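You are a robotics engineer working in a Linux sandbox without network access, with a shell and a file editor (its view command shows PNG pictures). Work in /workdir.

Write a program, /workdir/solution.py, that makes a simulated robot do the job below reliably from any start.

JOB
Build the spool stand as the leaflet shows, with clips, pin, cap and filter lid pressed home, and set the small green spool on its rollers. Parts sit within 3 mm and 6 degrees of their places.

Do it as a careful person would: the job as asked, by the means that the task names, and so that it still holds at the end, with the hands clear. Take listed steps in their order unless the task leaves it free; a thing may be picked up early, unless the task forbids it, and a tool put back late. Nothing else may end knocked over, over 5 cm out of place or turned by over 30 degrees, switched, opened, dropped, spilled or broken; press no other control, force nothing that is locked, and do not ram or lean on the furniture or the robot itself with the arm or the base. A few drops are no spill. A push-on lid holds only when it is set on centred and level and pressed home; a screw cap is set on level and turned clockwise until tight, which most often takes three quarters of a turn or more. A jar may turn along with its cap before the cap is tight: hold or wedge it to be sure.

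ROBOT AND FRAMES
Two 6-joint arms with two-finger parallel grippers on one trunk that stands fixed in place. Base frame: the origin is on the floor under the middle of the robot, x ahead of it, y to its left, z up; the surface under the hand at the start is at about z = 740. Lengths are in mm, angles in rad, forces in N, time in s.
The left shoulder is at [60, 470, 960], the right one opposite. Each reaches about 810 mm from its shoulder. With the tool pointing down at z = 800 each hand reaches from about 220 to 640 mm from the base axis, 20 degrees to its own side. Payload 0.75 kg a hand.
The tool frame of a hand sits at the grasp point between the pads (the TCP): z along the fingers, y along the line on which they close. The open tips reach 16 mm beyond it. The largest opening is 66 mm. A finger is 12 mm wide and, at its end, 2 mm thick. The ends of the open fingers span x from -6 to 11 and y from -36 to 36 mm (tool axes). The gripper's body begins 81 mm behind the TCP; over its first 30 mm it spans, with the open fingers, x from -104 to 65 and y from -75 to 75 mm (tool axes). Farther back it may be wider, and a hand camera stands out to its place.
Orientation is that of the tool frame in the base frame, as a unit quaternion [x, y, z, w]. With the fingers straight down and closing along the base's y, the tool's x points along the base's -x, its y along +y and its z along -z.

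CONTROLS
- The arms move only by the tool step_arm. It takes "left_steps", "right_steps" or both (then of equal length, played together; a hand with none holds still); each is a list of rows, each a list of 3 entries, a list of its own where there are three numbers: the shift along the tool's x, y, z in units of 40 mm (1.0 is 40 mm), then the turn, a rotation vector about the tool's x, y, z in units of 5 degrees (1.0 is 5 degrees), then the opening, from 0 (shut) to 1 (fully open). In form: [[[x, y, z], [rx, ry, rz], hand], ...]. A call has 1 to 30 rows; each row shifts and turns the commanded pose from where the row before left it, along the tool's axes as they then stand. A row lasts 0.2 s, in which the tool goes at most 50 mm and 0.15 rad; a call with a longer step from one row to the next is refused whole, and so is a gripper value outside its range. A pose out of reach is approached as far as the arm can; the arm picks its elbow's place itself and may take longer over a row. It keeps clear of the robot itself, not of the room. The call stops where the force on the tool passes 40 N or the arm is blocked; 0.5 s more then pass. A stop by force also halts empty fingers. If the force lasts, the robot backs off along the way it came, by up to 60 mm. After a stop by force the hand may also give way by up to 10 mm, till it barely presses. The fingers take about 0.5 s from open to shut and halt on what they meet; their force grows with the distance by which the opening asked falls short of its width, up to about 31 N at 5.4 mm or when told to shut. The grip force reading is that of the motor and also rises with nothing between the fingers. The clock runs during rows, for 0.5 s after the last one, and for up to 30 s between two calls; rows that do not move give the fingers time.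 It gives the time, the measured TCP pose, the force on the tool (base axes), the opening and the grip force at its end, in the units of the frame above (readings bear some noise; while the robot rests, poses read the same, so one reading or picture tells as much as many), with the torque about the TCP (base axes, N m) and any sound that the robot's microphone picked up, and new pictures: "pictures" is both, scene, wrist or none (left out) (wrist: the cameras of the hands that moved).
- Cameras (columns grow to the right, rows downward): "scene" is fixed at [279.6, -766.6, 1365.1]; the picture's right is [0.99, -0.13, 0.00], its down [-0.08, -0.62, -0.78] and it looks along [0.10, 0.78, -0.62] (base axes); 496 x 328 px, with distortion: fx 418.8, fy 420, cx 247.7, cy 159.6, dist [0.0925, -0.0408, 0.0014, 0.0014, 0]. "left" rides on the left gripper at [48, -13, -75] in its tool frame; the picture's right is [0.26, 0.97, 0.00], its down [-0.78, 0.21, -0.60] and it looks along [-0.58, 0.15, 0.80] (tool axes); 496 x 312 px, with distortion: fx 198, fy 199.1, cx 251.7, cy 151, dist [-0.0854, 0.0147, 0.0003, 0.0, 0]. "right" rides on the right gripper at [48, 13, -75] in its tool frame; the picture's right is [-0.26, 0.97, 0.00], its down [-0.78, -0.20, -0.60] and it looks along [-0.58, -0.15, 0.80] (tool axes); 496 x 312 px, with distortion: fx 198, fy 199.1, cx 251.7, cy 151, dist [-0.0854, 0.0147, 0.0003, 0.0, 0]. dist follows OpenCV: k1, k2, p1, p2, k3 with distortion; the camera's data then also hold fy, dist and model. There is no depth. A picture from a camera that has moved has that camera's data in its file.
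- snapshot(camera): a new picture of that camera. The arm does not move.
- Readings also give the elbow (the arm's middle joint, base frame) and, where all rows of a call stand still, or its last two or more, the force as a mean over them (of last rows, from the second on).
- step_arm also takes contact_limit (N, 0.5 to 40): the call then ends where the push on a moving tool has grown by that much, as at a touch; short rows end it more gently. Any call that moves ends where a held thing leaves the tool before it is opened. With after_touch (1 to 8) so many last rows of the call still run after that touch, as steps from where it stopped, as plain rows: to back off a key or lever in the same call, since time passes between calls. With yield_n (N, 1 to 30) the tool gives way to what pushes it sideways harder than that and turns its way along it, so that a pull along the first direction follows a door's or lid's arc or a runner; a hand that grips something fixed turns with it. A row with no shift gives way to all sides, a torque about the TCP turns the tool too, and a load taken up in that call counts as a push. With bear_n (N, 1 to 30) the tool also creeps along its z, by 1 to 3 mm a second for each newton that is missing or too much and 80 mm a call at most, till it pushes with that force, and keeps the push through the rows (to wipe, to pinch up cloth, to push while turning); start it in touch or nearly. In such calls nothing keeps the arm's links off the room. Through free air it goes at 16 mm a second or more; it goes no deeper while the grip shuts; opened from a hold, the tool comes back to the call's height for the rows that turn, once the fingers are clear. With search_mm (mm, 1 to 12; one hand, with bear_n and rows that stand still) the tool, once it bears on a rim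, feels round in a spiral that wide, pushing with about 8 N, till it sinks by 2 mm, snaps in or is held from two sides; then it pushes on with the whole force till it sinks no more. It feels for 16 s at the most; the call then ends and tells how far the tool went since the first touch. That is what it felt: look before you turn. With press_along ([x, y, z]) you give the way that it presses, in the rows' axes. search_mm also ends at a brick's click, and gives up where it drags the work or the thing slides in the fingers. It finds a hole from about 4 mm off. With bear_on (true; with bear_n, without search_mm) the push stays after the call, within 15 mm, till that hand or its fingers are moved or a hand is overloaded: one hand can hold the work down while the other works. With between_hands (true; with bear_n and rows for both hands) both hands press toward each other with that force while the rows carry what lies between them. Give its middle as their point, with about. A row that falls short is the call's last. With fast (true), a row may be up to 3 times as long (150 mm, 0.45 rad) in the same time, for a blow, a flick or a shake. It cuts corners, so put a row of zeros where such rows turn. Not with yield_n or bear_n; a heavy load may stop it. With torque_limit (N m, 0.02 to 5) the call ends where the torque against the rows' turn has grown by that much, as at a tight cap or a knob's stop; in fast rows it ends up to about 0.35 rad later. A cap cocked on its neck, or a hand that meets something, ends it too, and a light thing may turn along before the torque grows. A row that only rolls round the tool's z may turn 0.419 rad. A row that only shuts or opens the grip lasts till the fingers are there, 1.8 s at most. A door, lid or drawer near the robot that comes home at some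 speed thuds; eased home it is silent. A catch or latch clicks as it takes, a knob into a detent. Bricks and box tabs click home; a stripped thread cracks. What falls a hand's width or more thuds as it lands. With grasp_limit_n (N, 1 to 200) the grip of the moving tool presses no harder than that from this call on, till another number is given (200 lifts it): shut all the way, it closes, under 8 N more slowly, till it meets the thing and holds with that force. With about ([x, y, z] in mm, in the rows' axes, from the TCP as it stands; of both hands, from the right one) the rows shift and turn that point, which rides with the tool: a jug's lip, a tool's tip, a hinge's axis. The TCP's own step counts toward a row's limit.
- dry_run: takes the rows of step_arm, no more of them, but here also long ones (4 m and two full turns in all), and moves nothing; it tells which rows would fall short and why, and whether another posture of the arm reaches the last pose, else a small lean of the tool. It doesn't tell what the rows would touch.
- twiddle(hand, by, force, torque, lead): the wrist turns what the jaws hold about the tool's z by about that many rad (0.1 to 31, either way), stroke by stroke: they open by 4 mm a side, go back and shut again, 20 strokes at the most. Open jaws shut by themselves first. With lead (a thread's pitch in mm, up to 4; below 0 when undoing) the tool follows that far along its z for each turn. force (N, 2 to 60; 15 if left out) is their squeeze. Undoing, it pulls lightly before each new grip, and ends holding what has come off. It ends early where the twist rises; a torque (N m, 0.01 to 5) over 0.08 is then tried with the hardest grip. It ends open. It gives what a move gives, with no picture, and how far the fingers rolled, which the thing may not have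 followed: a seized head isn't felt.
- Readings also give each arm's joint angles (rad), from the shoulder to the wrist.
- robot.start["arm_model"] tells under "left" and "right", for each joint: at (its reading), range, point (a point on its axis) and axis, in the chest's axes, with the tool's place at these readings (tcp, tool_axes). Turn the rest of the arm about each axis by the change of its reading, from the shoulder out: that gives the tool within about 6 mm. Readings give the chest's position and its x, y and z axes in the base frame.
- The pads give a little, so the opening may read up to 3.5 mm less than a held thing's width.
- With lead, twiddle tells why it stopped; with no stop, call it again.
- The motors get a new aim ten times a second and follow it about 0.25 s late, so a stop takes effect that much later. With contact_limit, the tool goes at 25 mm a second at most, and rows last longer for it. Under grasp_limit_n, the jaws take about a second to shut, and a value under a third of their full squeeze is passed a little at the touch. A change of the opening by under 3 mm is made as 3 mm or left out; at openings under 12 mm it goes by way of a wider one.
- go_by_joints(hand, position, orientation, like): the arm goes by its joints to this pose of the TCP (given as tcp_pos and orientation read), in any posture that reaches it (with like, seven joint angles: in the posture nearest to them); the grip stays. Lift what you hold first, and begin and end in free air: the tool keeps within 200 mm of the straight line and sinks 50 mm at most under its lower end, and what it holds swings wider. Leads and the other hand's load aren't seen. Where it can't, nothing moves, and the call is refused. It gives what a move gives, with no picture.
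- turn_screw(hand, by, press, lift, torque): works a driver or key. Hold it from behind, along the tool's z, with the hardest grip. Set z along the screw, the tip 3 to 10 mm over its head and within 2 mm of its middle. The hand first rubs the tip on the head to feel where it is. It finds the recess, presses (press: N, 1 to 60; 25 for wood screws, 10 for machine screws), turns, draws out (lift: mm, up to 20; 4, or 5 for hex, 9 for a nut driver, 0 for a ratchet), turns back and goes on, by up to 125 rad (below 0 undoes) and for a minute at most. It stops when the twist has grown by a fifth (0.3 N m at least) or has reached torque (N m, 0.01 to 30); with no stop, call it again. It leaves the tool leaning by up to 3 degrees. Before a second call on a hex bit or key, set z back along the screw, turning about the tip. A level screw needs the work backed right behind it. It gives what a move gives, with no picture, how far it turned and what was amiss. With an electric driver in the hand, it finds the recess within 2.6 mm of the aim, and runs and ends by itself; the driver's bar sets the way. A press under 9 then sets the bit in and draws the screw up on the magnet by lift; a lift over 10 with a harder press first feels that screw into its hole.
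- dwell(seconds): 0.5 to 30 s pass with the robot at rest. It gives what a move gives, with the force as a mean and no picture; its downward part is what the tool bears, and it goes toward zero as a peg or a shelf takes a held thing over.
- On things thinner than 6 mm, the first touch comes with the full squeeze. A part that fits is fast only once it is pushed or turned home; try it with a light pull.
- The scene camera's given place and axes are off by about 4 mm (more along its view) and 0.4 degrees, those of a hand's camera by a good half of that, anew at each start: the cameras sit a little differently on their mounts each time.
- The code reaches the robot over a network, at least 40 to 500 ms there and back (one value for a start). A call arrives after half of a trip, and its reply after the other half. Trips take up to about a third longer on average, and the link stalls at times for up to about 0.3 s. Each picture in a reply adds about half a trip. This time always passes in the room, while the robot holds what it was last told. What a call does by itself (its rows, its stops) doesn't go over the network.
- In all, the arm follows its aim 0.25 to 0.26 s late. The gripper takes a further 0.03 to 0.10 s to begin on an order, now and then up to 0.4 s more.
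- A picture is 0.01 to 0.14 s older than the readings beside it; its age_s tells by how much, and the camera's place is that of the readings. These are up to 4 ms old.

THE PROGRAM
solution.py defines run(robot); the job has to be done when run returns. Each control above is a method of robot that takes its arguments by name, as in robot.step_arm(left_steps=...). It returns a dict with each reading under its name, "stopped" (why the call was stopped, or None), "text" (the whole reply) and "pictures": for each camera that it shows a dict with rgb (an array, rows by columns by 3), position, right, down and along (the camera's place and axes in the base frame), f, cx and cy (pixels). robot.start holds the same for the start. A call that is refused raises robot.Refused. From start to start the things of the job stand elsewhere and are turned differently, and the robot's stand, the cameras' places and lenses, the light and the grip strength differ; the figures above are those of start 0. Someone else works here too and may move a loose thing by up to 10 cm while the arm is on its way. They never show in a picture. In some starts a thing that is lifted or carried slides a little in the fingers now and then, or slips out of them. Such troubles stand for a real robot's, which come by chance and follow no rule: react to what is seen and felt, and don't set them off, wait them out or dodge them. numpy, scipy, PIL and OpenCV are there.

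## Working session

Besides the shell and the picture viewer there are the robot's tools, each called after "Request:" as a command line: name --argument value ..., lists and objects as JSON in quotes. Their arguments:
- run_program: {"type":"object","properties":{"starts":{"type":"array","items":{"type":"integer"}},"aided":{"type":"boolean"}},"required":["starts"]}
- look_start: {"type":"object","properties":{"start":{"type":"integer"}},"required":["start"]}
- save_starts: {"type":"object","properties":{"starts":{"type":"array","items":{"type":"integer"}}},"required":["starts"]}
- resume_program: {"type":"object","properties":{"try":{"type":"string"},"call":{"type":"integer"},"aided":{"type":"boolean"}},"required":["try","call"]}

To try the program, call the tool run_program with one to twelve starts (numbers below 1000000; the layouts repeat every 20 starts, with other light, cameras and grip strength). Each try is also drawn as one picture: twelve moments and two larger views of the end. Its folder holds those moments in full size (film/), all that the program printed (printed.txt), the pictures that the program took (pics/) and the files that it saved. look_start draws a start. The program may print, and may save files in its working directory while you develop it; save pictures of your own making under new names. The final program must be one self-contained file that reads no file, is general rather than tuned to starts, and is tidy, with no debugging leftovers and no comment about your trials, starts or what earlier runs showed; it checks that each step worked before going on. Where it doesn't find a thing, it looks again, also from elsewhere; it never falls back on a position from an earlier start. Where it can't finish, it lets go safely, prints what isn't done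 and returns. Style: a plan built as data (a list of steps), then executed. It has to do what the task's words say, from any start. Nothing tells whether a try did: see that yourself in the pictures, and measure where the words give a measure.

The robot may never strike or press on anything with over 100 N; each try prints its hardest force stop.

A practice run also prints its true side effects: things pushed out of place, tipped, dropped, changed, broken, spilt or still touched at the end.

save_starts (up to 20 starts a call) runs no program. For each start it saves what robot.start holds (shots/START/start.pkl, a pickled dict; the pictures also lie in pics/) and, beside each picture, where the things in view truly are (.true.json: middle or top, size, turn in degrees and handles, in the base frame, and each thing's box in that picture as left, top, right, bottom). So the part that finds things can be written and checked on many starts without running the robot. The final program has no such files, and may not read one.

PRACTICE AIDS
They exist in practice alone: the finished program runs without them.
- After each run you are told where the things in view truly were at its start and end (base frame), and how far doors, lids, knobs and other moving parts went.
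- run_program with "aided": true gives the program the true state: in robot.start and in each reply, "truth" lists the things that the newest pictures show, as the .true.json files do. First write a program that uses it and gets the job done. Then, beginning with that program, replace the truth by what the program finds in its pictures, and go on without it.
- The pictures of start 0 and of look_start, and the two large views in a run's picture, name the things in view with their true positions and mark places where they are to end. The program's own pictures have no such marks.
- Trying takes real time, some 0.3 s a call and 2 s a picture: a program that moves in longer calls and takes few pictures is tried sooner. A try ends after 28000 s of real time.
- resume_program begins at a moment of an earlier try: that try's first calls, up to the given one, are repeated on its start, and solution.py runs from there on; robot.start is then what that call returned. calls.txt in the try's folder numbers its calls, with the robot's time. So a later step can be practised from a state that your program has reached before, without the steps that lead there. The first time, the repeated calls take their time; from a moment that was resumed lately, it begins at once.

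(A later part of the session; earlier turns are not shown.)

```bash
cd /workdir && cat src/m_fit* src/z_main*
```

```text
# ---------------------------------------------------------------- fitting one part

PLAY = spread((0.4, 0.3, 0.3), (1.5, 0.3, 0.3))
IN_SOCKET, ON_ROLLERS = spread((0.4, 0.4, 2), (2.5, 2.5, 1.5)), spread((0.5, 3, 1), (0.3, 0.3, 3))
# Offsets of successive tries: along the camera's view, in which a held part's place is least sure, and across it.
ASIDE = [(0, 0), (0, 0), (1.5, 0), (-1.5, 0), (0, 0), (0, 1.3), (0, -1.3), (3, 0), (-3, 0),
         (1.8, 1.3), (-1.8, -1.3), (1.8, -1.3), (-1.8, 1.3), (0, 0)]


class Fitting:
    """One attempt at one step: a part is chosen, fetched, put in its place, and checked."""

    def __init__(self, shop, step, attempt):
        self.shop, self.sight, self.belief = shop, shop.sight, shop.belief
        self.step, self.part, self.attempt = step, step.part, attempt
        self.hand = self.body = self.grip = self.hold = self.seat = self.origin = None
        self.bed, self.aside, self.slant, self.spare = shop.base, (0, 0), step.slant, JOINT_SPARE
        self.unseen = 0

    def run(self, candidates):
        self.choose(candidates)
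        self.approach()
        try:
            self.pick()
            self.bring()
            self.insert()
        except (Trouble, self.hand.robot.Refused):
            self.put_back()
            raise
        self.let_go(self.shop.base)
        self.look_after()
        if self.step.tamp and not self.hand.snapped:
            self.tamp()
        self.check()

    def hindrance(self, hand, T, opening, body):
        """A price for working in this pose, rising as the hand nears things or the ends of its reach."""
        if not (within_reach(hand.side, T, self.spare) and within_reach(hand.side, raised(T, 30), self.spare)):
            return np.inf
        q, room = joints_for(hand.side, T), self.shop.clearance(hand, T, opening, body)
        return max(0, 12 - room) ** 2 / 2 + 25 * max(0, 0.9 - q[2]) + 1.5 * abs(q[5]) + overhang(T) / 5

    def ways(self, hand, body, grip):
        """Each way for a hand to take a body to its place in this grip, with its price first."""
        prices, seats = {}, self.part.seats(self.step.place)
        for held, price in grip.holds():
            price += self.hindrance(hand, body.pose @ held, grip.opening, body)
            for seat, more in seats if np.isfinite(price) else []:
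                T = self.shop.base.pose @ seat @ held
                key = tuple(np.round(T.ravel(), 2))
                if key not in prices:
                    prices[key] = self.hindrance(hand, T, grip.width + 8, body)
                if np.isfinite(prices[key]):
                    yield price + more + prices[key], hand, body, grip, held, seat

    def choose(self, candidates):
        candidates = [body for body in candidates if body.carrier is self.shop.base] or candidates
        for self.spare in np.outer((1, 0.6, 0.3), JOINT_SPARE):
            ways = [way for hand in self.shop.hands.values() for body in candidates for grip in self.part.grips
                    for way in self.ways(hand, body, grip)]
            if ways:
                break
        else:
            raise Trouble("no hand reaches both the part and its place")
        self.spare = 0.6 * self.spare
        price, self.hand, self.body, self.grip, self.hold, self.seat = min(ways, key=lambda way: way[0])
        log('==', self.step.name, self.hand.side, 'price %.0f lean %.0f/%.0f' % (price, np.arccos(-self.hold[2, 2]) / DEG, np.arccos(-(self.seat @ self.hold)[2, 2]) / DEG) + '*' * (self.grip is not self.part.grips[0]))  # dev
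        self.shop.use(self.hand.side)

    def spot(self, sees):
        """Whether the part is seen in the newest picture, or else from other sides, from where the hand comes back."""
        hand, here = self.hand, self.hand.pose
        if sees():
            return True
        seen = any(self.shop.look_at(hand, self.body.position[:2], 160, swing) and sees() for swing in (30, -30))
        log('spot', seen); shot(self.shop, hand, self.body.kind + '_spot', True)  # dev
        self.shop.travel(hand, here, here[2, 3])
        return seen

    def sees_loose(self):
        hand, body = self.hand, self.body
        seen = self.sight.track(hand, body, STRAYED)
        return (not seen or body.kind == "clip") and self.sight.relocate(hand, body) or seen

    def sees_seated(self):
        self.sight.track(self.hand, self.shop.base, NUDGED)
        return self.sight.track_seated(self.hand, self.body, inverse(self.shop.base.pose) @ self.place(), self.height(),
                                       ON_ROLLERS if self.step.within else IN_SOCKET)

    def approach(self):
        """Goes over the part and makes sure from close by that it is there as believed."""
        hand, body, expected = self.hand, self.body, self.body.pose
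        hand.grip, T = self.grip.opening, expected @ self.hold
        self.shop.travel(hand, lifted(hand.side, T, T[2, 3] + 50), T[2, 3] + 50, look=True)
        seen = self.spot(self.sees_loose if body.carrier is None else self.sees_seated)
        off = gap(expected, body.pose)
        log('hover', seen, '%.2f' % self.sight.worth, fmt(off)); shot(self.shop, hand, body.kind + '_hover', True)  # dev
        if not seen:
            self.shop.forget(body)
        if not seen or np.linalg.norm(off[:2]) > 15 or (body.kind in SYMMETRY and abs(off[5]) > 15 * DEG):
            raise Trouble("the part is not as it was")
        if body.kind not in SYMMETRY:
            self.hold = spin(Z, -off[5]) @ self.hold
            self.seat = self.seat @ spin(Z, off[5])

    def pick(self):
        hand, body = self.hand, self.body
        self.origin = body.kind, body.pose
        hand.go(raised(body.pose @ self.hold, 25), body.pose @ self.hold, speed=80, look=True)
        seen = self.sight.track(hand, body, STRAYED)
        if not seen and self.sight.missing(hand, body):
            raise Trouble("the part is no longer there")
        log('around', seen, '%.2f' % self.sight.worth, fmt(gap(hand.pose, body.pose @ self.hold))); shot(self.shop, hand, body.kind + '_around', True)  # dev
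        hand.settle(body.pose @ self.hold, 1.3)
        hand.set_grip(0, look=True)
        self.belief.doubt(body, spread((1.0, 1.0, 0.2), (0.7, 0.7, 1.5)))
        seen = self.sight.track(hand, body, NUDGED)
        log('shut', hand.opening, hand.squeeze, seen, '%.2f' % self.sight.worth, fmt(gap(hand.pose, body.pose @ self.hold))); shot(self.shop, hand, body.kind + '_shut', True)  # dev
        self.expect_held()
        if body.kind != "holder":
            self.sight.vacated.append((body.position, body.shape.radius + 15))
        self.origin, body.kind = (body.kind, body.pose), self.part.kind
        self.belief.hand_over(body, hand)
        self.belief.doubt(body, spread(0.3, 1.0))
        hand.go(raised(hand.pose, 30), speed=80, free=False)
        self.expect_held()

    def expect_held(self):
        if not self.grip.fills(self.hand):
            raise Trouble("the part is not in the fingers")

    def place(self):
        """The part's place in the room, as the part that it rides on stands now."""
        place, guide = self.bed.pose @ self.seat, self.guide()
        if guide is None:
            return place
        return pose((guide.pose @ inverse(self.shop.seats[guide]) @ self.seat)[:3, 3], place[:3, :3])

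    def guide(self):
        guides = [body for body in self.shop.seats if body.kind == self.step.rides_on]
        return min(guides, key=lambda body: np.linalg.norm((body.value - self.seat)[:3, 3]), default=None)

    def goal(self, height, along=0.0, slant=0.0):
        """The tool's pose with the part this high above its place; a slant lowers the end that lies along."""
        T = self.place() @ shift(along) @ spin(Y, slant * DEG) @ inverse(self.body.value)
        return shift(*carry(spin(Z, heading(T)), (*self.aside, height))) @ T

    def entry(self, height):
        """The goal on the way in, on which a slanted part keeps its low corner clear of the seat's end."""
        return self.goal(height, -0.8 * self.slant, self.slant)

    def height(self):
        return self.body.position[2] - self.place()[2, 3]

    def sight_seat(self):
        """Tracks the base and the guide in the newest picture."""
        self.expect_held()
        self.belief.doubt(self.shop.base, spread((0.2, 0.2, 0), (0, 0, 0.1)))
        seen = self.sight.track(self.hand, self.shop.base, NUDGED)
        worths = [self.sight.worth * seen]  # dev
        if self.guide() is not None:
            self.belief.doubt(self.guide(), PLAY / 2)
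            seen = self.sight.track(self.hand, self.guide())
            worths += [self.sight.worth * seen]  # dev
        log('seat', ' '.join('%.2f' % w for w in worths), fmt(gap(self.place(), self.body.pose))); shot(self.shop, self.hand, self.body.kind + '_seat', True)  # dev

    def sight_load(self):
        """Tracks the held part in the newest picture; a part that stays out of sight needs a new grip."""
        self.belief.doubt(self.body, spread((0.1, 0.03, 0.05), (0.1, 0.3, 0.1)))
        self.unseen = 0 if self.sight.track_load(self.hand, self.body) else self.unseen + 1
        log('load %.2f' % self.sight.worth, fmt(gap(inverse(self.hold), self.body.value))); shot(self.shop, self.hand, self.body.kind + '_load', True)  # dev
        if self.unseen > 4 or self.shop.clearance(self.hand, self.goal(self.step.end), self.grip.width, self.body) < 0:
            raise Trouble("the part has shifted in the fingers")

    def above(self):
        return lifted(self.hand.side, self.goal(0), self.goal(self.step.mouth + 32)[2, 3])

    def carry_over(self):
        """Takes the part over its seat, turned another way if it is held so that the planned one has become hard."""
        def price(seat):
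            T = self.shop.base.pose @ seat @ inverse(self.body.value)
            return self.hindrance(self.hand, T, self.grip.width + 8, self.body)

        seat, _ = min([(self.seat, -30)] + self.part.seats(self.step.place), key=lambda way: price(way[0]) + way[1])
        if price(seat) > 250:
            raise Trouble("the place cannot be reached with the part held like this")
        if seat is not self.seat: log('reseat %.0f -> %.0f' % (price(self.seat), price(seat)))  # dev
        self.seat = seat
        self.shop.use(self.hand.side)
        self.shop.travel(self.hand, self.above(), self.above()[2, 3], look=True)
        self.expect_held()

    def bring(self):
        """Carries the part over its seat, and follows the base if that has been moved meanwhile."""
        self.carry_over()
        self.shop.see_base(self.hand)
        if self.shop.working != self.hand.side or self.astray():
            self.carry_over()

    def astray(self):
        off = gap(self.hand.pose, self.above())
        return np.linalg.norm(off[:2]) > 15 or np.linalg.norm(off[3:]) > 8 * DEG

    def aim(self):
        """From over the seat: looks at the seat and the part, and moves on until the part hangs right."""
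        for _ in range(3):
            self.sight_seat()
            self.sight_load()
            if not self.astray():
                return
            self.carry_over()

    def insert(self):
        """Puts the part home, backing off and aiming anew whenever it catches on the way."""
        step, presses = self.step, 0
        for self.aside in ASIDE:
            if self.enter() and self.lower():
                if not step.press or self.press() or step.tamp:
                    return
                presses += 1
            self.back_off()
            self.slant *= -1
            if presses == 4:
                break
        raise Trouble("the part does not go home")

    def back_off(self):
        hand = self.hand
        hand.go(self.entry(self.step.mouth + 7), self.above(), speed=80, look=not hand.adrift, free=not hand.adrift)
        if hand.adrift:
            hand.resync()
            hand.go(self.above(), look=True)

    def sink(self, goal, height, gate):
        """Sends the part down to a height, and pushes if it stops just short of the gate; tells whether it passed that."""
        for push, short in ((0, np.inf), (5, 2.5)):
            if 0 < self.height() - gate < short and not self.hand.snapped:
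                self.hand.go(goal(self.height() - 2.5 if push else height), speed=30, push=push, free=False)
                log('try', '%.1f' % gate, fmt(gap(self.place(), self.body.pose)), self.hand.force, notes(self.hand))  # dev
                self.expect_held()
        return self.hand.snapped or self.height() < gate

    def enter(self):
        """Lowers the part past the mouth of its seat; a slanted one slides to the seat's end to get its other corner in."""
        def at_end(height):
            return self.goal(height, 0.5 * self.slant, self.slant)

        hand, step = self.hand, self.step
        self.aim()
        hand.go(self.entry(step.mouth + 7), speed=60, look=True)
        self.sight_seat()
        gate = max(step.mouth - 3.5, step.tight + 2)
        self.centre(step.mouth + 4)
        if step.seek:
            return self.seek(gate)
        entered = self.sink(self.entry, step.mouth - 5.5, gate)
        if entered and self.slant:
            hand.go(at_end(step.mouth - 6), speed=15, free=False)
            return self.sink(at_end, step.mouth - 12, step.mouth - 9)
        return entered

    def seek(self, gate):
        """Sets the part on the mouth of its seat and, unless it drops in at once, feels round for the way in."""
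        self.hand.go(self.goal(self.step.mouth - 4), speed=30, free=False)
        log('try', '%.1f' % gate, fmt(gap(self.place(), self.body.pose)), self.hand.force, notes(self.hand))  # dev
        if self.height() > gate:
            self.hand.feel_round(self.step.seek)
            log('search', '%.1f' % gate, fmt(gap(self.place(), self.body.pose)), self.hand.force, notes(self.hand))  # dev
        self.expect_held()
        return self.hand.snapped or self.height() < gate

    def centre(self, height):
        """Over a seat with play, which will not guide the part, brings it to rest right over its place."""
        if self.step.within and height > self.step.end:
            self.hand.settle(self.goal(height), (self.step.within / 2, self.step.within / 2, 3))

    def lower(self):
        """Takes the part down in stages to where it rests, gets tight or is let go; tells whether it got there."""
        for height in np.linspace(self.height(), self.step.end, int(max(self.height() - self.step.end, 0) / 10) + 2)[1:]:
            self.centre(height)
            if not self.sink(self.goal, height - 1.5, height + 2.5):
                return False
        return True

    def bear_down(self, goal, height, force):
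        """Pushes harder and harder, till a snap is heard or the fingers slide past; tells whether it snapped."""
        for push in np.arange(8, force + 1, 6):
            if not self.hand.snapped and height() > -4:
                self.hand.go(goal(max(height() - 2.5, -1.5)), speed=30, push=push, free=False)
                log('press', push, fmt(gap(goal(0), self.hand.pose)), self.hand.force, notes(self.hand))  # dev
        return self.hand.snapped

    def press(self):
        self.bear_down(self.goal, self.height, self.step.press)
        self.expect_held()
        return self.hand.snapped

    def tamp(self):
        """Presses a part that stands loose in its seat home with the shut finger tips, as upright as they can."""
        def goal(height, lean):
            tips = hold(spot + height * Z, heading(hand.pose) + np.pi, lean)
            return tips @ shift(np.clip(-35 * lean, -3, 3))

        hand, top = self.hand, self.body.shape.high[2] * Z
        spot = np.r_[carry(self.body.pose, top)[:2], carry(self.place(), top)[2]]
        leans = [lean * DEG for lean in range(0, 46, 3) if within_reach(hand.side, goal(0, lean * DEG))]
        if not leans or self.body.pose[2, 2] < np.cos(7 * DEG):
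            raise Trouble("the part does not stand upright in its seat")
        over = partial(goal, lean=leans[0])
        hand.go(over(35), speed=80, free=not hand.adrift)
        hand.set_grip(0)
        hand.resync()
        hand.settle(over(self.step.tight + 7), 1.2)
        hand.go(over(self.step.tight - 2), speed=30, free=False)
        log('tamp', fmt(gap(over(0), hand.pose)))  # dev
        self.bear_down(over, lambda: gap(over(0), hand.pose)[2], self.step.tamp)
        hand.go(over(15), speed=60, free=False)
        hand.grip = self.grip.opening
        hand.go(over(35), speed=60, look=True)
        self.look_after()

    def let_go(self, carrier):
        hand = self.hand
        if self.body.carrier is hand:
            self.belief.hand_over(self.body, carrier)
        hand.go(hand.pose, free=False)
        hand.set_grip(max(self.grip.width + 12, hand.grip))
        hand.go(raised(hand.pose, 45), speed=80, look=True, free=False)

    def put_back(self):
        """Takes a part that is still in the fingers back to where it came from, and into its rest there."""
        hand, body, (kind, place) = self.hand, self.body, self.origin
        if body.carrier is hand and self.grip.fills(hand):
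            self.step = Step("part back in its rest", self.part, (0, 0, 0), max(self.step.mouth, 13), within=2)
            self.bed, self.seat, self.aside = Body(None, place), np.eye(4), (0, 0)
            self.shop.use(hand.side)
            self.shop.travel(hand, self.above(), 900.0)
            with suppress(Trouble):
                for self.aside in ASIDE:
                    self.centre(self.step.mouth + 4)
                    if self.lower():
                        break
        lost, body.kind = not self.grip.fills(hand), kind
        self.let_go(None)
        if lost:
            self.shop.forget(body)

    def look_after(self):
        """Tracks the part that has been left in its seat."""
        hand, body = self.hand, self.body
        self.shop.use(hand.side)
        body.correct(np.r_[0, 0, (0 if hand.snapped else self.step.tight) - self.height(), 0, 0, 0])
        self.unseen = int(not (self.sees_seated() if hand.snapped else self.spot(self.sees_seated)))
        log('left', not self.unseen, '%.2f' % self.sight.worth, fmt(gap(self.seat, body.value)), 'snapped' * hand.snapped); shot(self.shop, hand, body.kind + '_left', True)  # dev

    def check(self):
        """Makes sure that the part sits in its place; from then on it counts as part of the stand."""
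        hand, body, step = self.hand, self.body, self.step
        if step.press and not hand.snapped:
            raise Trouble("the part has not snapped home")
        if not hand.snapped and not self.unseen and self.height() > 3:
            raise Trouble("the part stands proud of its place")
        ends = (body.value - self.seat)[1, 3] + np.array(both(NOTCH_X / 2)) * body.value[0, 1]
        if step.within and not self.unseen and np.abs(ends).max() > step.within + 0.3 * self.attempt:
            raise Trouble("the part sits off its middle")
        self.shop.seats[body] = body.value = self.seat
        self.belief.reset(body, PLAY)


# ---------------------------------------------------------------- the job

ATTEMPTS = 6


def carry_out(shop, step, needed):
    """Does one step of the plan, in several attempts if need be."""
    part, near = step.part, np.array([400.0, 0.6 * shoulder(step.part.side)[1]])
    for attempt in range(1, ATTEMPTS + 1):
        fitting = Fitting(shop, step, attempt)
        try:
            shop.find_base(part.side)
            shop.search(part.side, near, lambda: len(shop.loose(*part.kinds)) >= needed)
            if not shop.loose(*part.kinds):
                raise Trouble("the part is nowhere to be seen")
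            return fitting.run(shop.loose(*part.kinds)[:needed])
        except Trouble as trouble:
            print(f"{step.name}, attempt {attempt}: {trouble}")
            if fitting.body is None or attempt == ATTEMPTS:
                raise
            near = fitting.body.position[:2]


def due(shop, undone):
    """The steps for the leaflet's next kind of part, the seat farthest from the shoulder first."""
    return sorted((step for step in undone if step.part is undone[0].part),
                  key=lambda step: -np.linalg.norm(carry(shop.base.pose, step.place) - shoulder(step.part.side)))


def run(robot):
    robot = Tap(robot)  # dev
    shop, undone = Shop(robot), list(PLAN)
    try:
        for side in ("right", "left"):
            shop.look_around(side, SURVEY)
        log(' '.join('%s%s' % (b.kind, b.position[:2]) for b in shop.sight.bodies))  # dev
        shop.position_base()
        while undone:
            dump(shop, 'ck%03d.pkl' % robot.calls)  # dev
            steps = due(shop, undone)
            carry_out(shop, steps[0], len(steps))
            undone.remove(steps[0])
    except (Trouble, robot.Refused) as trouble:
        print(f"Giving up: {trouble}. Not done: {', '.join(step.name for step in undone)}.")
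    else:
        print("The spool stand is built and the spool is on its rollers.")
    for hand in shop.hands.values():
        shop.park(hand)
    finish(shop)  # dev
```

```bash
cd /workdir && cat src/k_plan.py src/l_shop.py
```

```text
# ---------------------------------------------------------------- the plan

TIPS = np.array([5.4, 0.0, 15.3])


def hold(point, yaw, lean=0.0):
    """The tool's pose with the middle of its finger tips at a point."""
    return shift(*point) @ downward(yaw, lean) @ shift(*-TIPS)


@dataclass
class Grip:
    """A way to hold a part: its width there, how high the finger tips stay, and the tool's yaws in degrees."""
    width: float
    tips: float
    yaws: tuple = range(0, 360, 20)
    shifts: tuple = (0,)
    price: float = 0.0

    @property
    def opening(self):
        return min(self.width + 22, FULL_OPENING)

    def fills(self, hand):
        return not hand.lost and 0.65 * self.width - 1 < hand.opening < self.width + 2.5

    def holds(self):
        """Poses of the tool in the part's frame, each with a price."""
        return [(hold((x, 0, self.tips), yaw * DEG, lean * DEG), self.price + 0.5 * abs(lean) + 0.3 * abs(x))
                for yaw in self.yaws for lean in range(-10, 41, 5) for x in self.shifts]


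@dataclass
class Part:
    """A kind of part, the side on which it is laid out, and how it may be held and be rolled in its seat."""
    kind: str
    side: str
    grips: list
    rolls: tuple = (0,)
    stored_as: str = None

    @property
    def kinds(self):
        return self.kind, self.stored_as

    def seats(self, place):
        """The equivalent poses of the part in its place on the base, each with a price."""
        return [(flat(*place, yaw * DEG) @ spin(Y, roll * DEG), 0.4 * abs(roll))
                for yaw in range(0, 360, SYMMETRY.get(self.kind, 20)) for roll in self.rolls]


CHEEK = Part("cheek", "left", [Grip(7.6, 33, (0, 180), (0, -12, 12))])
ROLLER = Part("roller", "left", [Grip(22, -6, (90, 270))], rolls=range(-30, 31, 5))
CLIP = Part("clip", "right", [Grip(14, 13.5, (0, 180)), Grip(17.6, 17, (90, 270), price=12)])
POT = Part("pot", "right", [Grip(30, 20)])
WAD = Part("wad", "right", [Grip(22, 21)])
LID = Part("lid", "right", [Grip(36, 5)])
PIN = Part("pin", "right", [Grip(8, 17)], stored_as="holder")
PULLEY = Part("pulley", "right", [Grip(32, 2.5)])
CAP = Part("cap", "right", [Grip(16, 4.5)])
SPOOL = Part("spool", "left", [Grip(45, 30, (0, 180))], rolls=range(-45, 46, 15))


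@dataclass(eq=False)
class Step:
    """One part and its place on the base, with heights above that place.

    At its mouth it first meets its seat, and at fall it is let go. From tight on it has to be pressed: with up to
    press newtons while it is held, and then with up to tamp from above. With a slant (degrees), one corner goes first;
    with seek, the hand feels round that far for a narrow mouth. A seat with play has to be met within so many mm.
    """
    name: str
    part: Part
    place: tuple
    mouth: float
    tight: float = 0.0
    press: float = 0.0
    tamp: float = 0.0
    fall: float = 0.0
    slant: float = 0.0
    seek: float = 0.0
    within: float = 0.0
    rides_on: str = None

    @property
    def end(self):
        return self.tight + self.fall


PLAN = [
    *[Step("cheek in its slot", CHEEK, (CRADLE_X, y, -14), 18.3, slant=5) for y in both(SLOT_Y)],
    *[Step("roller in its notches", ROLLER, (CRADLE_X + x, 0, 20.7), 31) for x in both(NOTCH_X)],
    *[Step("clip over an axle", CLIP, (CRADLE_X + x, y, 26), 12, tight=3, press=26, rides_on="cheek")
      for x in both(NOTCH_X) for y in both(SLOT_Y)],
    Step("filter pot in its hole", POT, (POT_X, 0, -14), 14),
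    Step("wad in the pot", WAD, (POT_X, 0, -10), 30, fall=12),
    Step("lid on the pot", LID, (POT_X, 0, 14), 6, tight=0.5, press=14, tamp=32, seek=3),
    Step("pin in its hole", PIN, (PIN_X, 0, -14), 14, tight=6.5, press=14, tamp=32, seek=3),
    Step("pulley on the pin", PULLEY, (PIN_X, 0, 0), 26, fall=3, seek=3),
    Step("cap on the pin", CAP, (PIN_X, 0, 15.5), 10, tight=5, press=14, tamp=32),
    Step("spool on the rollers", SPOOL, (CRADLE_X, 0, 92.2), 22, within=1.5),
]

KIT = Counter(step.part.kind for step in PLAN)

# Where a hand looks: x and y (toward its own side), the camera's height, and its swing in degrees.
SURVEY = [(420, 0, 300, 0), (420, 0, 220, 40), (400, 0, 200, -35),
          (430, 300, 260, 0), (460, 300, 250, 40), (430, 300, 240, -40)]
SEARCH = [(x, y, 230, swing) for swing in (15, -35) for x in (340, 490) for y in (0, 150, 300, 450)]


# ---------------------------------------------------------------- the workshop

FAMILIES = (("cheek",), ("roller",), ("spool",), ("clip",), ("pot", "lid"), ("wad", "cap"), ("pulley",), ("holder",))
OTHER = {"left": "right", "right": "left"}
CRUISE_Z, ABOVE_ALL_Z = 950.0, 912.0
COMFORT_REACH, ELBOW_ROOM, TRUNK_X = 585.0, 185.0, 210.0
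NUDGED = spread((4, 4, 0), (0, 0, 4))
STRAYED = spread((4, 4, 2), (0.5, 0.5, 4))
BASE_HOLDS = [((POT_X, 32.3 * side, -11), yaw, 50.0) for side in (1, -1) for yaw in (0, np.pi)] + [
    ((94.2, 0, -11), yaw, 66.0) for yaw in both(np.pi / 2)]


class Trouble(Exception):
    """Something went wrong that a fresh attempt may mend."""


def lattice(*extents):
    return np.stack(np.meshgrid(*[np.linspace(a, b, 2 + int((b - a) / 14)) for a, b in extents]), -1).reshape(-1, 3)


GRIPPER_BODY = np.vstack([lattice((-17, 17), (-75, 75), (-100, -81)), lattice((20, 65), (-24, 24), (-90, -68)),
                          lattice((-104, 25), (-28, 28), (-140, -103))])
FINGER_SKIN = np.vstack([FINGER_TIP + t * (FINGER_WAIST - FINGER_TIP) for t in np.linspace(0, 1, 9)] + [FINGER_ROOT])


def hand_points(opening):
    return np.vstack([GRIPPER_BODY] + [(FINGER_SKIN + (0, opening / 2, 0)) * (1, side, 1) for side in (1, -1)])


def overhang(T):
    """How far the gripper reaches past the work, toward the leaflet that leans back behind it."""
    return max(0.0, (carry(T, GRIPPER_BODY) @ (1, 0, -0.3)).max() + 0.3 * TABLE_Z - 590)


def raised(T, height):
    return shift(z=height) @ T


def lifted(side, T, height):
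    """The pose at this height above another, drawn in toward the shoulder if it would be out of reach."""
    T = raised(T, max(0.0, height - T[2, 3]))
    wrist = T[:3, 3] - HAND_LENGTH * T[:3, 2] - shoulder(side)
    level = np.sqrt(max(594.0 ** 2 - wrist[2] ** 2, 0.0))
    return shift(*(wrist[:2] * min(0.0, level / np.linalg.norm(wrist[:2]) - 1))) @ T


def bearing(side, point):
    away = point - shoulder(side)
    return np.arctan2(away[1], away[0])


def viewpoint(hand, target, height, swing, least_lean=-10):
    """A tool pose whose camera looks at a point from this height, swung aside from the shoulder's line of sight."""
    for lean in np.arange(least_lean, 41, 5) * DEG:
        camera = downward(bearing(hand.side, target) + swing, lean) @ hand.camera.value
        camera[:3, 3] = target + camera[:3, 2] * height / camera[2, 2]
        if within_reach(hand.side, camera @ inverse(hand.camera.value)):
            return camera @ inverse(hand.camera.value)
    return None


def lean_needed(side, places, point, yaws):
    """The least lean (degrees) that brings a point of the base within reach, leaning along one of these yaws."""
    away = spots(places, np.array([point]))[:, 0] - shoulder(side)[:2]
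    far = np.linalg.norm(away, axis=1)
    along = far if yaws is None else np.max(
        [away[:, 0] * np.cos(places[:, 2] + yaw) + away[:, 1] * np.sin(places[:, 2] + yaw) for yaw in yaws], 0)
    room = COMFORT_REACH ** 2 - far ** 2 + along ** 2
    needed = np.where(room > 0, along - np.sqrt(np.abs(room)), HAND_LENGTH)
    return np.arcsin(np.clip(needed / HAND_LENGTH, 0, 1)) / DEG


def awkwardness(places):
    along, square = (0, np.pi), np.arange(4) * np.pi / 2
    leans = np.array([lean_needed("left", places, (CRADLE_X, y), along) for y in both(SLOT_Y)]
                     + [lean_needed("left", places, (CRADLE_X + x, 0), None) for x in both(NOTCH_X)]
                     + [lean_needed("right", places, (CRADLE_X + x, y), square) for x in both(NOTCH_X) for y in both(SLOT_Y)]
                     + [lean_needed("right", places, (x, 0), None) for x in (POT_X, PIN_X)])
    return leans.max(0) + 0.4 * leans.mean(0)


class Shop:
    """The two hands and what they know of the table."""

    def __init__(self, robot):
        self.belief, self.ground = Belief(), Ground()
        self.hands = {side: Hand(robot, side, self.belief) for side in OTHER}
        self.sight = Sight(self.belief, self.hands.values())
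        self.base, self.base_found = Body("base", flat(420, 0, DECK_Z)), False
        self.working, self.seats = None, {}
        for hand in self.hands.values():
            self.sight.calibrate_camera(hand)

    def use(self, side):
        """The hand of this side, once the other one is out of its way."""
        if self.working != side:
            self.park(self.hands[OTHER[side]])
            self.working = side
        return self.hands[side]

    def park(self, hand):
        self.travel(hand, shift(330, 0.8 * shoulder(hand.side)[1], 1000) @ downward(0), CRUISE_Z)

    def loose(self, *kinds):
        """The parts of these kinds that are not built in yet, those that were seen most often first."""
        bodies = [body for body in self.sight.bodies if body.kind in kinds and body not in self.seats]
        return sorted(bodies, key=lambda body: -body.sightings)

    def loads(self, hand):
        return [body for body in self.sight.bodies if body.carrier is hand]

    def travel(self, hand, goal, height, look=False):
        """Goes up, across and down to a pose, at this height or as much higher as the things in the way need."""
        for height in height + np.arange(8) * 20:
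            ways = [lifted(hand.side, hand.pose, height), lifted(hand.side, goal, height)]
            if min(self.clearance(hand, T, hand.grip) for T in hand.path(*ways, 130.0)) > 22:
                break
        if hand.adrift:
            hand.go(ways.pop(0), speed=200.0, free=False)
            hand.resync()
        return hand.go(*ways, goal, speed=200.0, look=look)

    def clearance(self, hand, T, opening, ignored=None):
        """How near the hand and its load come to any known thing in this pose."""
        loads = [body for body in self.loads(hand) if body is not ignored]
        points = carry(T, np.vstack([hand_points(opening)] + [
            carry(load.value, lattice(*zip(load.shape.low, load.shape.high))) for load in loads]))
        near = [body for body in self.sight.bodies if body not in loads + [ignored]
                and np.linalg.norm(body.position - T[:3, 3]) < 170 + body.shape.radius]
        return min([solid.distance(carry(inverse(body.pose), points)).min()
                    for body in near for solid in body.shape.solids if not solid.cut] + [50.0])

    def look_at(self, hand, target, height, swing):
        """Takes a picture of a point of the table, from above the spool's height if that might stand anywhere."""
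        lowest = TABLE_Z if self.sight.of_kind("spool") else ABOVE_ALL_Z
        self.use(hand.side)
        for height in height + np.arange(6) * 20:
            T = viewpoint(hand, np.array([*target, TRAY_Z]), height, swing * DEG)
            if T is not None and T[2, 3] > lowest and self.clearance(hand, T, hand.grip) > 25:
                return self.travel(hand, T, min(T[2, 3], CRUISE_Z), look=True)
        return False

    def watch(self, hand):
        """Has the other hand look at the base and this hand's load, and withdraw again; tells whether it saw the base."""
        other, target = self.hands[OTHER[hand.side]], np.r_[hand.position[:2], DECK_Z + 40]
        arm, along = KDTree(arm_points(hand.side, hand.pose)), heading(self.base.pose) - bearing(other.side, target)
        swings = sorted(np.arange(-75, 76, 15) * DEG, key=lambda swing: abs(wrap(swing - along, np.pi)))
        for T in filter(np.any, (viewpoint(other, target, height, swing, 15) for swing in swings for height in (180, 210))):
            points = arm_points(other.side, T)
            if arm.query(points)[0].min() > ELBOW_ROOM and points[-6:, 0].min() > TRUNK_X and not overhang(T):
                other.grip = FULL_OPENING
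                self.travel(other, T, T[2, 3], look=True)
                seen = self.sight.track(other, self.base, SHOVED) or self.sight.relocate(other, self.base)
                log('watch', seen, '%.0f %.2f' % (wrap(heading(T) - heading(self.base.pose), np.pi) / DEG, self.sight.worth), notes(other)); shot(self, other, 'watch', True)  # dev
                for load in self.loads(hand) * seen:
                    self.belief.doubt(load, spread(0.3, 0.3))
                    self.sight.track(other, load)
                self.park(other)
                return seen
        log('nowatch')  # dev
        return False

    def take_stock(self, hand):
        """Brings what is known of the loose things up to date with the hand's picture."""
        if self.base_found:
            self.sight.track(hand, self.base, SHOVED, recalibrate=True)
        else:
            self.base_found = self.sight.relocate(hand, self.base)
        for body in self.sight.bodies:
            if body.carrier is None and body is not self.base and np.linalg.norm(body.position - hand.position) < 330:
                if not self.sight.track(hand, body, STRAYED) and self.sight.missing(hand, body):
                    self.forget(body)
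        for family in FAMILIES:
            self.discover(hand, family)
        self.sight.mask_whole_fingers(hand)
        self.ground.add(hand, self.base if self.base_found else None)
        shot(self, hand, 'stock')  # dev

    def discover(self, hand, family):
        """Takes in new parts of one colour. Where one kind seems too many, its look-alikes are told apart afresh."""
        for kind in family if len(family) > 1 else ():
            for body in self.loose(kind) if len(self.sight.of_kind(kind)) > KIT[kind] else ():
                self.forget(body)
        built = Counter(body.kind for body in self.seats)
        kinds = [kind for kind in family if built[kind] < max(KIT[kind], 1)]
        if kinds:
            self.sight.discover(hand, kinds)

    def forget(self, body):
        log('forget', body.kind, body.position)  # dev
        self.belief.drop(body)
        self.seats.pop(body, None)

    def look_around(self, side, views, until=lambda: False):
        """Looks from one viewpoint after another, unless what is sought is known."""
        sign = 1 if side == "left" else -1
        for x, y, height, swing in views:
            if not until() and self.look_at(self.hands[side], (x, sign * y), height, sign * swing):
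                self.take_stock(self.hands[side])

    def search(self, side, near, found):
        """Looks for something with this hand, around a place first, and then with the other hand."""
        for side in (side, OTHER[side]):
            x, y = near[0], near[1] * (1 if side == "left" else -1)
            views = sorted(SURVEY + SEARCH, key=lambda view: np.hypot(view[0] - x, view[1] - y))
            self.look_around(side, [(x, y, 220, swing) for swing in (0, 40, -40) if y > -120] + views, found)
        return found()

    def find_base(self, side):
        if not self.search(side, self.base.position, lambda: self.base_found):
            raise Trouble("the base is nowhere to be seen")

    def see_base(self, hand):
        """Tracks the base in the newest picture, or else from farther off; tells whether that picture served."""
        if self.sight.track(hand, self.base, SHOVED):
            return True
        log('base unseen %.2f' % self.sight.worth); shot(self, hand, 'nobase', True)  # dev
        if not (self.loads(hand) and self.watch(hand)):
            self.base_found = False
            self.find_base(OTHER[hand.side] if self.loads(hand) else hand.side)
        return False

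    def place_of_base(self):
        return np.r_[self.base.position[:2], heading(self.base.pose)]

    def best_base_hold(self, route):
        """The hand and hold that take the base farthest along its route."""
        options = []
        for side in self.hands:
            for point, yaw, opening in BASE_HOLDS:
                outer = np.array([point[:2]]) + unit(np.array([point[0] - POT_X, point[1]])) * (opening / 2 + 4)
                room = self.ground.room_at(spots(route, outer))[:, 0]
                for lean in np.arange(-20, 31, 10) * DEG:
                    grip, count = hold(point, yaw, lean), 0
                    tools = [flat(x, y, DECK_Z, turn) @ grip for x, y, turn in route]
                    if not within_reach(side, raised(tools[0], 50)) or room[0] < 3:
                        continue
                    while (count < len(route) and within_reach(side, tools[count]) and room[count] > 1 and
                           abs(joints_for(side, tools[count])[5] - joints_for(side, tools[max(count - 1, 0)])[5]) < 1):
                        count += 1
                    options.append((count - 0.1 * abs(lean) / DEG, count, side, grip, opening))
        return max(options, key=lambda option: option[0], default=(0, 0, None, None, 0))[1:]

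    def position_base(self):
        """Slides the base over the bare table to where both hands reach all its seats with ease."""
        worthwhile = 4
        for _ in range(8):
            self.find_base("right")
            self.ground.draw()
            route = self.ground.route(self.place_of_base(), awkwardness)
            now, then = awkwardness(route[[0, -1]])
            count, side, grip, opening = self.best_base_hold(route)
            log('route', len(route), route[0] * (1, 1, 1 / DEG), route[-1] * (1, 1, 1 / DEG), '%.0f -> %.0f' % (now, then), count, side)  # dev
            if now < then + worthwhile or count < 2:
                return
            hand = self.use(side)
            if self.grasp_base(hand, grip, opening):
                self.drag_base(hand, route[:count])
                hand.set_grip(opening)
                hand.go(raised(hand.pose, 60), look=True, free=False)
                if self.see_base(hand):
                    self.take_stock(hand)
                worthwhile += 2

    def grasp_base(self, hand, grip, opening):
        """Grips the base between its pot hole and its rim, unless it has been moved meanwhile."""
        hand.grip, expected = opening, self.base.pose
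        self.travel(hand, raised(expected @ grip, 50), 880.0, look=True)
        for _ in range(4):
            if not self.see_base(hand) or np.abs(gap(expected, self.base.pose) / NUDGED.clip(1e-2)).max() > 3:
                return False
            above = raised(self.base.pose @ grip, 22)
            if (np.abs(gap(hand.pose, above)[:3]) < (1.5, 1.5, 4)).all():
                break
            hand.settle(above, (1.5, 1.5, 4), look=True)
        hand.go(self.base.pose @ grip, speed=60, free=False)
        log('base down', fmt(gap(hand.pose, self.base.pose @ grip)))  # dev
        if gap(self.base.pose @ grip, hand.pose)[2] < 5:
            hand.set_grip(0)
            if hand.opening > 25:
                return True
            hand.set_grip(opening)
        hand.go(raised(hand.pose, 40), free=False)
        return False

    def drag_base(self, hand, route):
        self.belief.doubt(self.base, spread((1.5, 1.5, 0), (0, 0, 1)))
        grip = inverse(self.base.pose) @ hand.pose
        tools = [flat(x, y, DECK_Z, turn) @ grip for x, y, turn in route]
        moving, lead = hand.go(*tools, speed=60, free=False), np.zeros(6)
        for _ in range(3):
            behind = gap(hand.pose, tools[-1]) * (1, 1, 0, 0, 0, 1)
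            if moving and np.linalg.norm(behind[:2]) > 4:
                lead += 0.8 * behind
                moving = hand.go(nudge(tools[-1], lead), speed=40, free=False)
                log('slid', fmt(gap(hand.pose, tools[-1])), hand.force)  # dev
        T = hand.pose @ inverse(grip)
        log('slid', fmt(gap(T, flat(*route[-1, :2], DECK_Z, route[-1, 2]))), hand.force, notes(hand))  # dev
        self.base.value = flat(T[0, 3], T[1, 3], DECK_Z, heading(T))
        self.belief.doubt(self.base, spread((6, 6, 0), (0, 0, 4)))
        hand.go(hand.pose, free=False)
```

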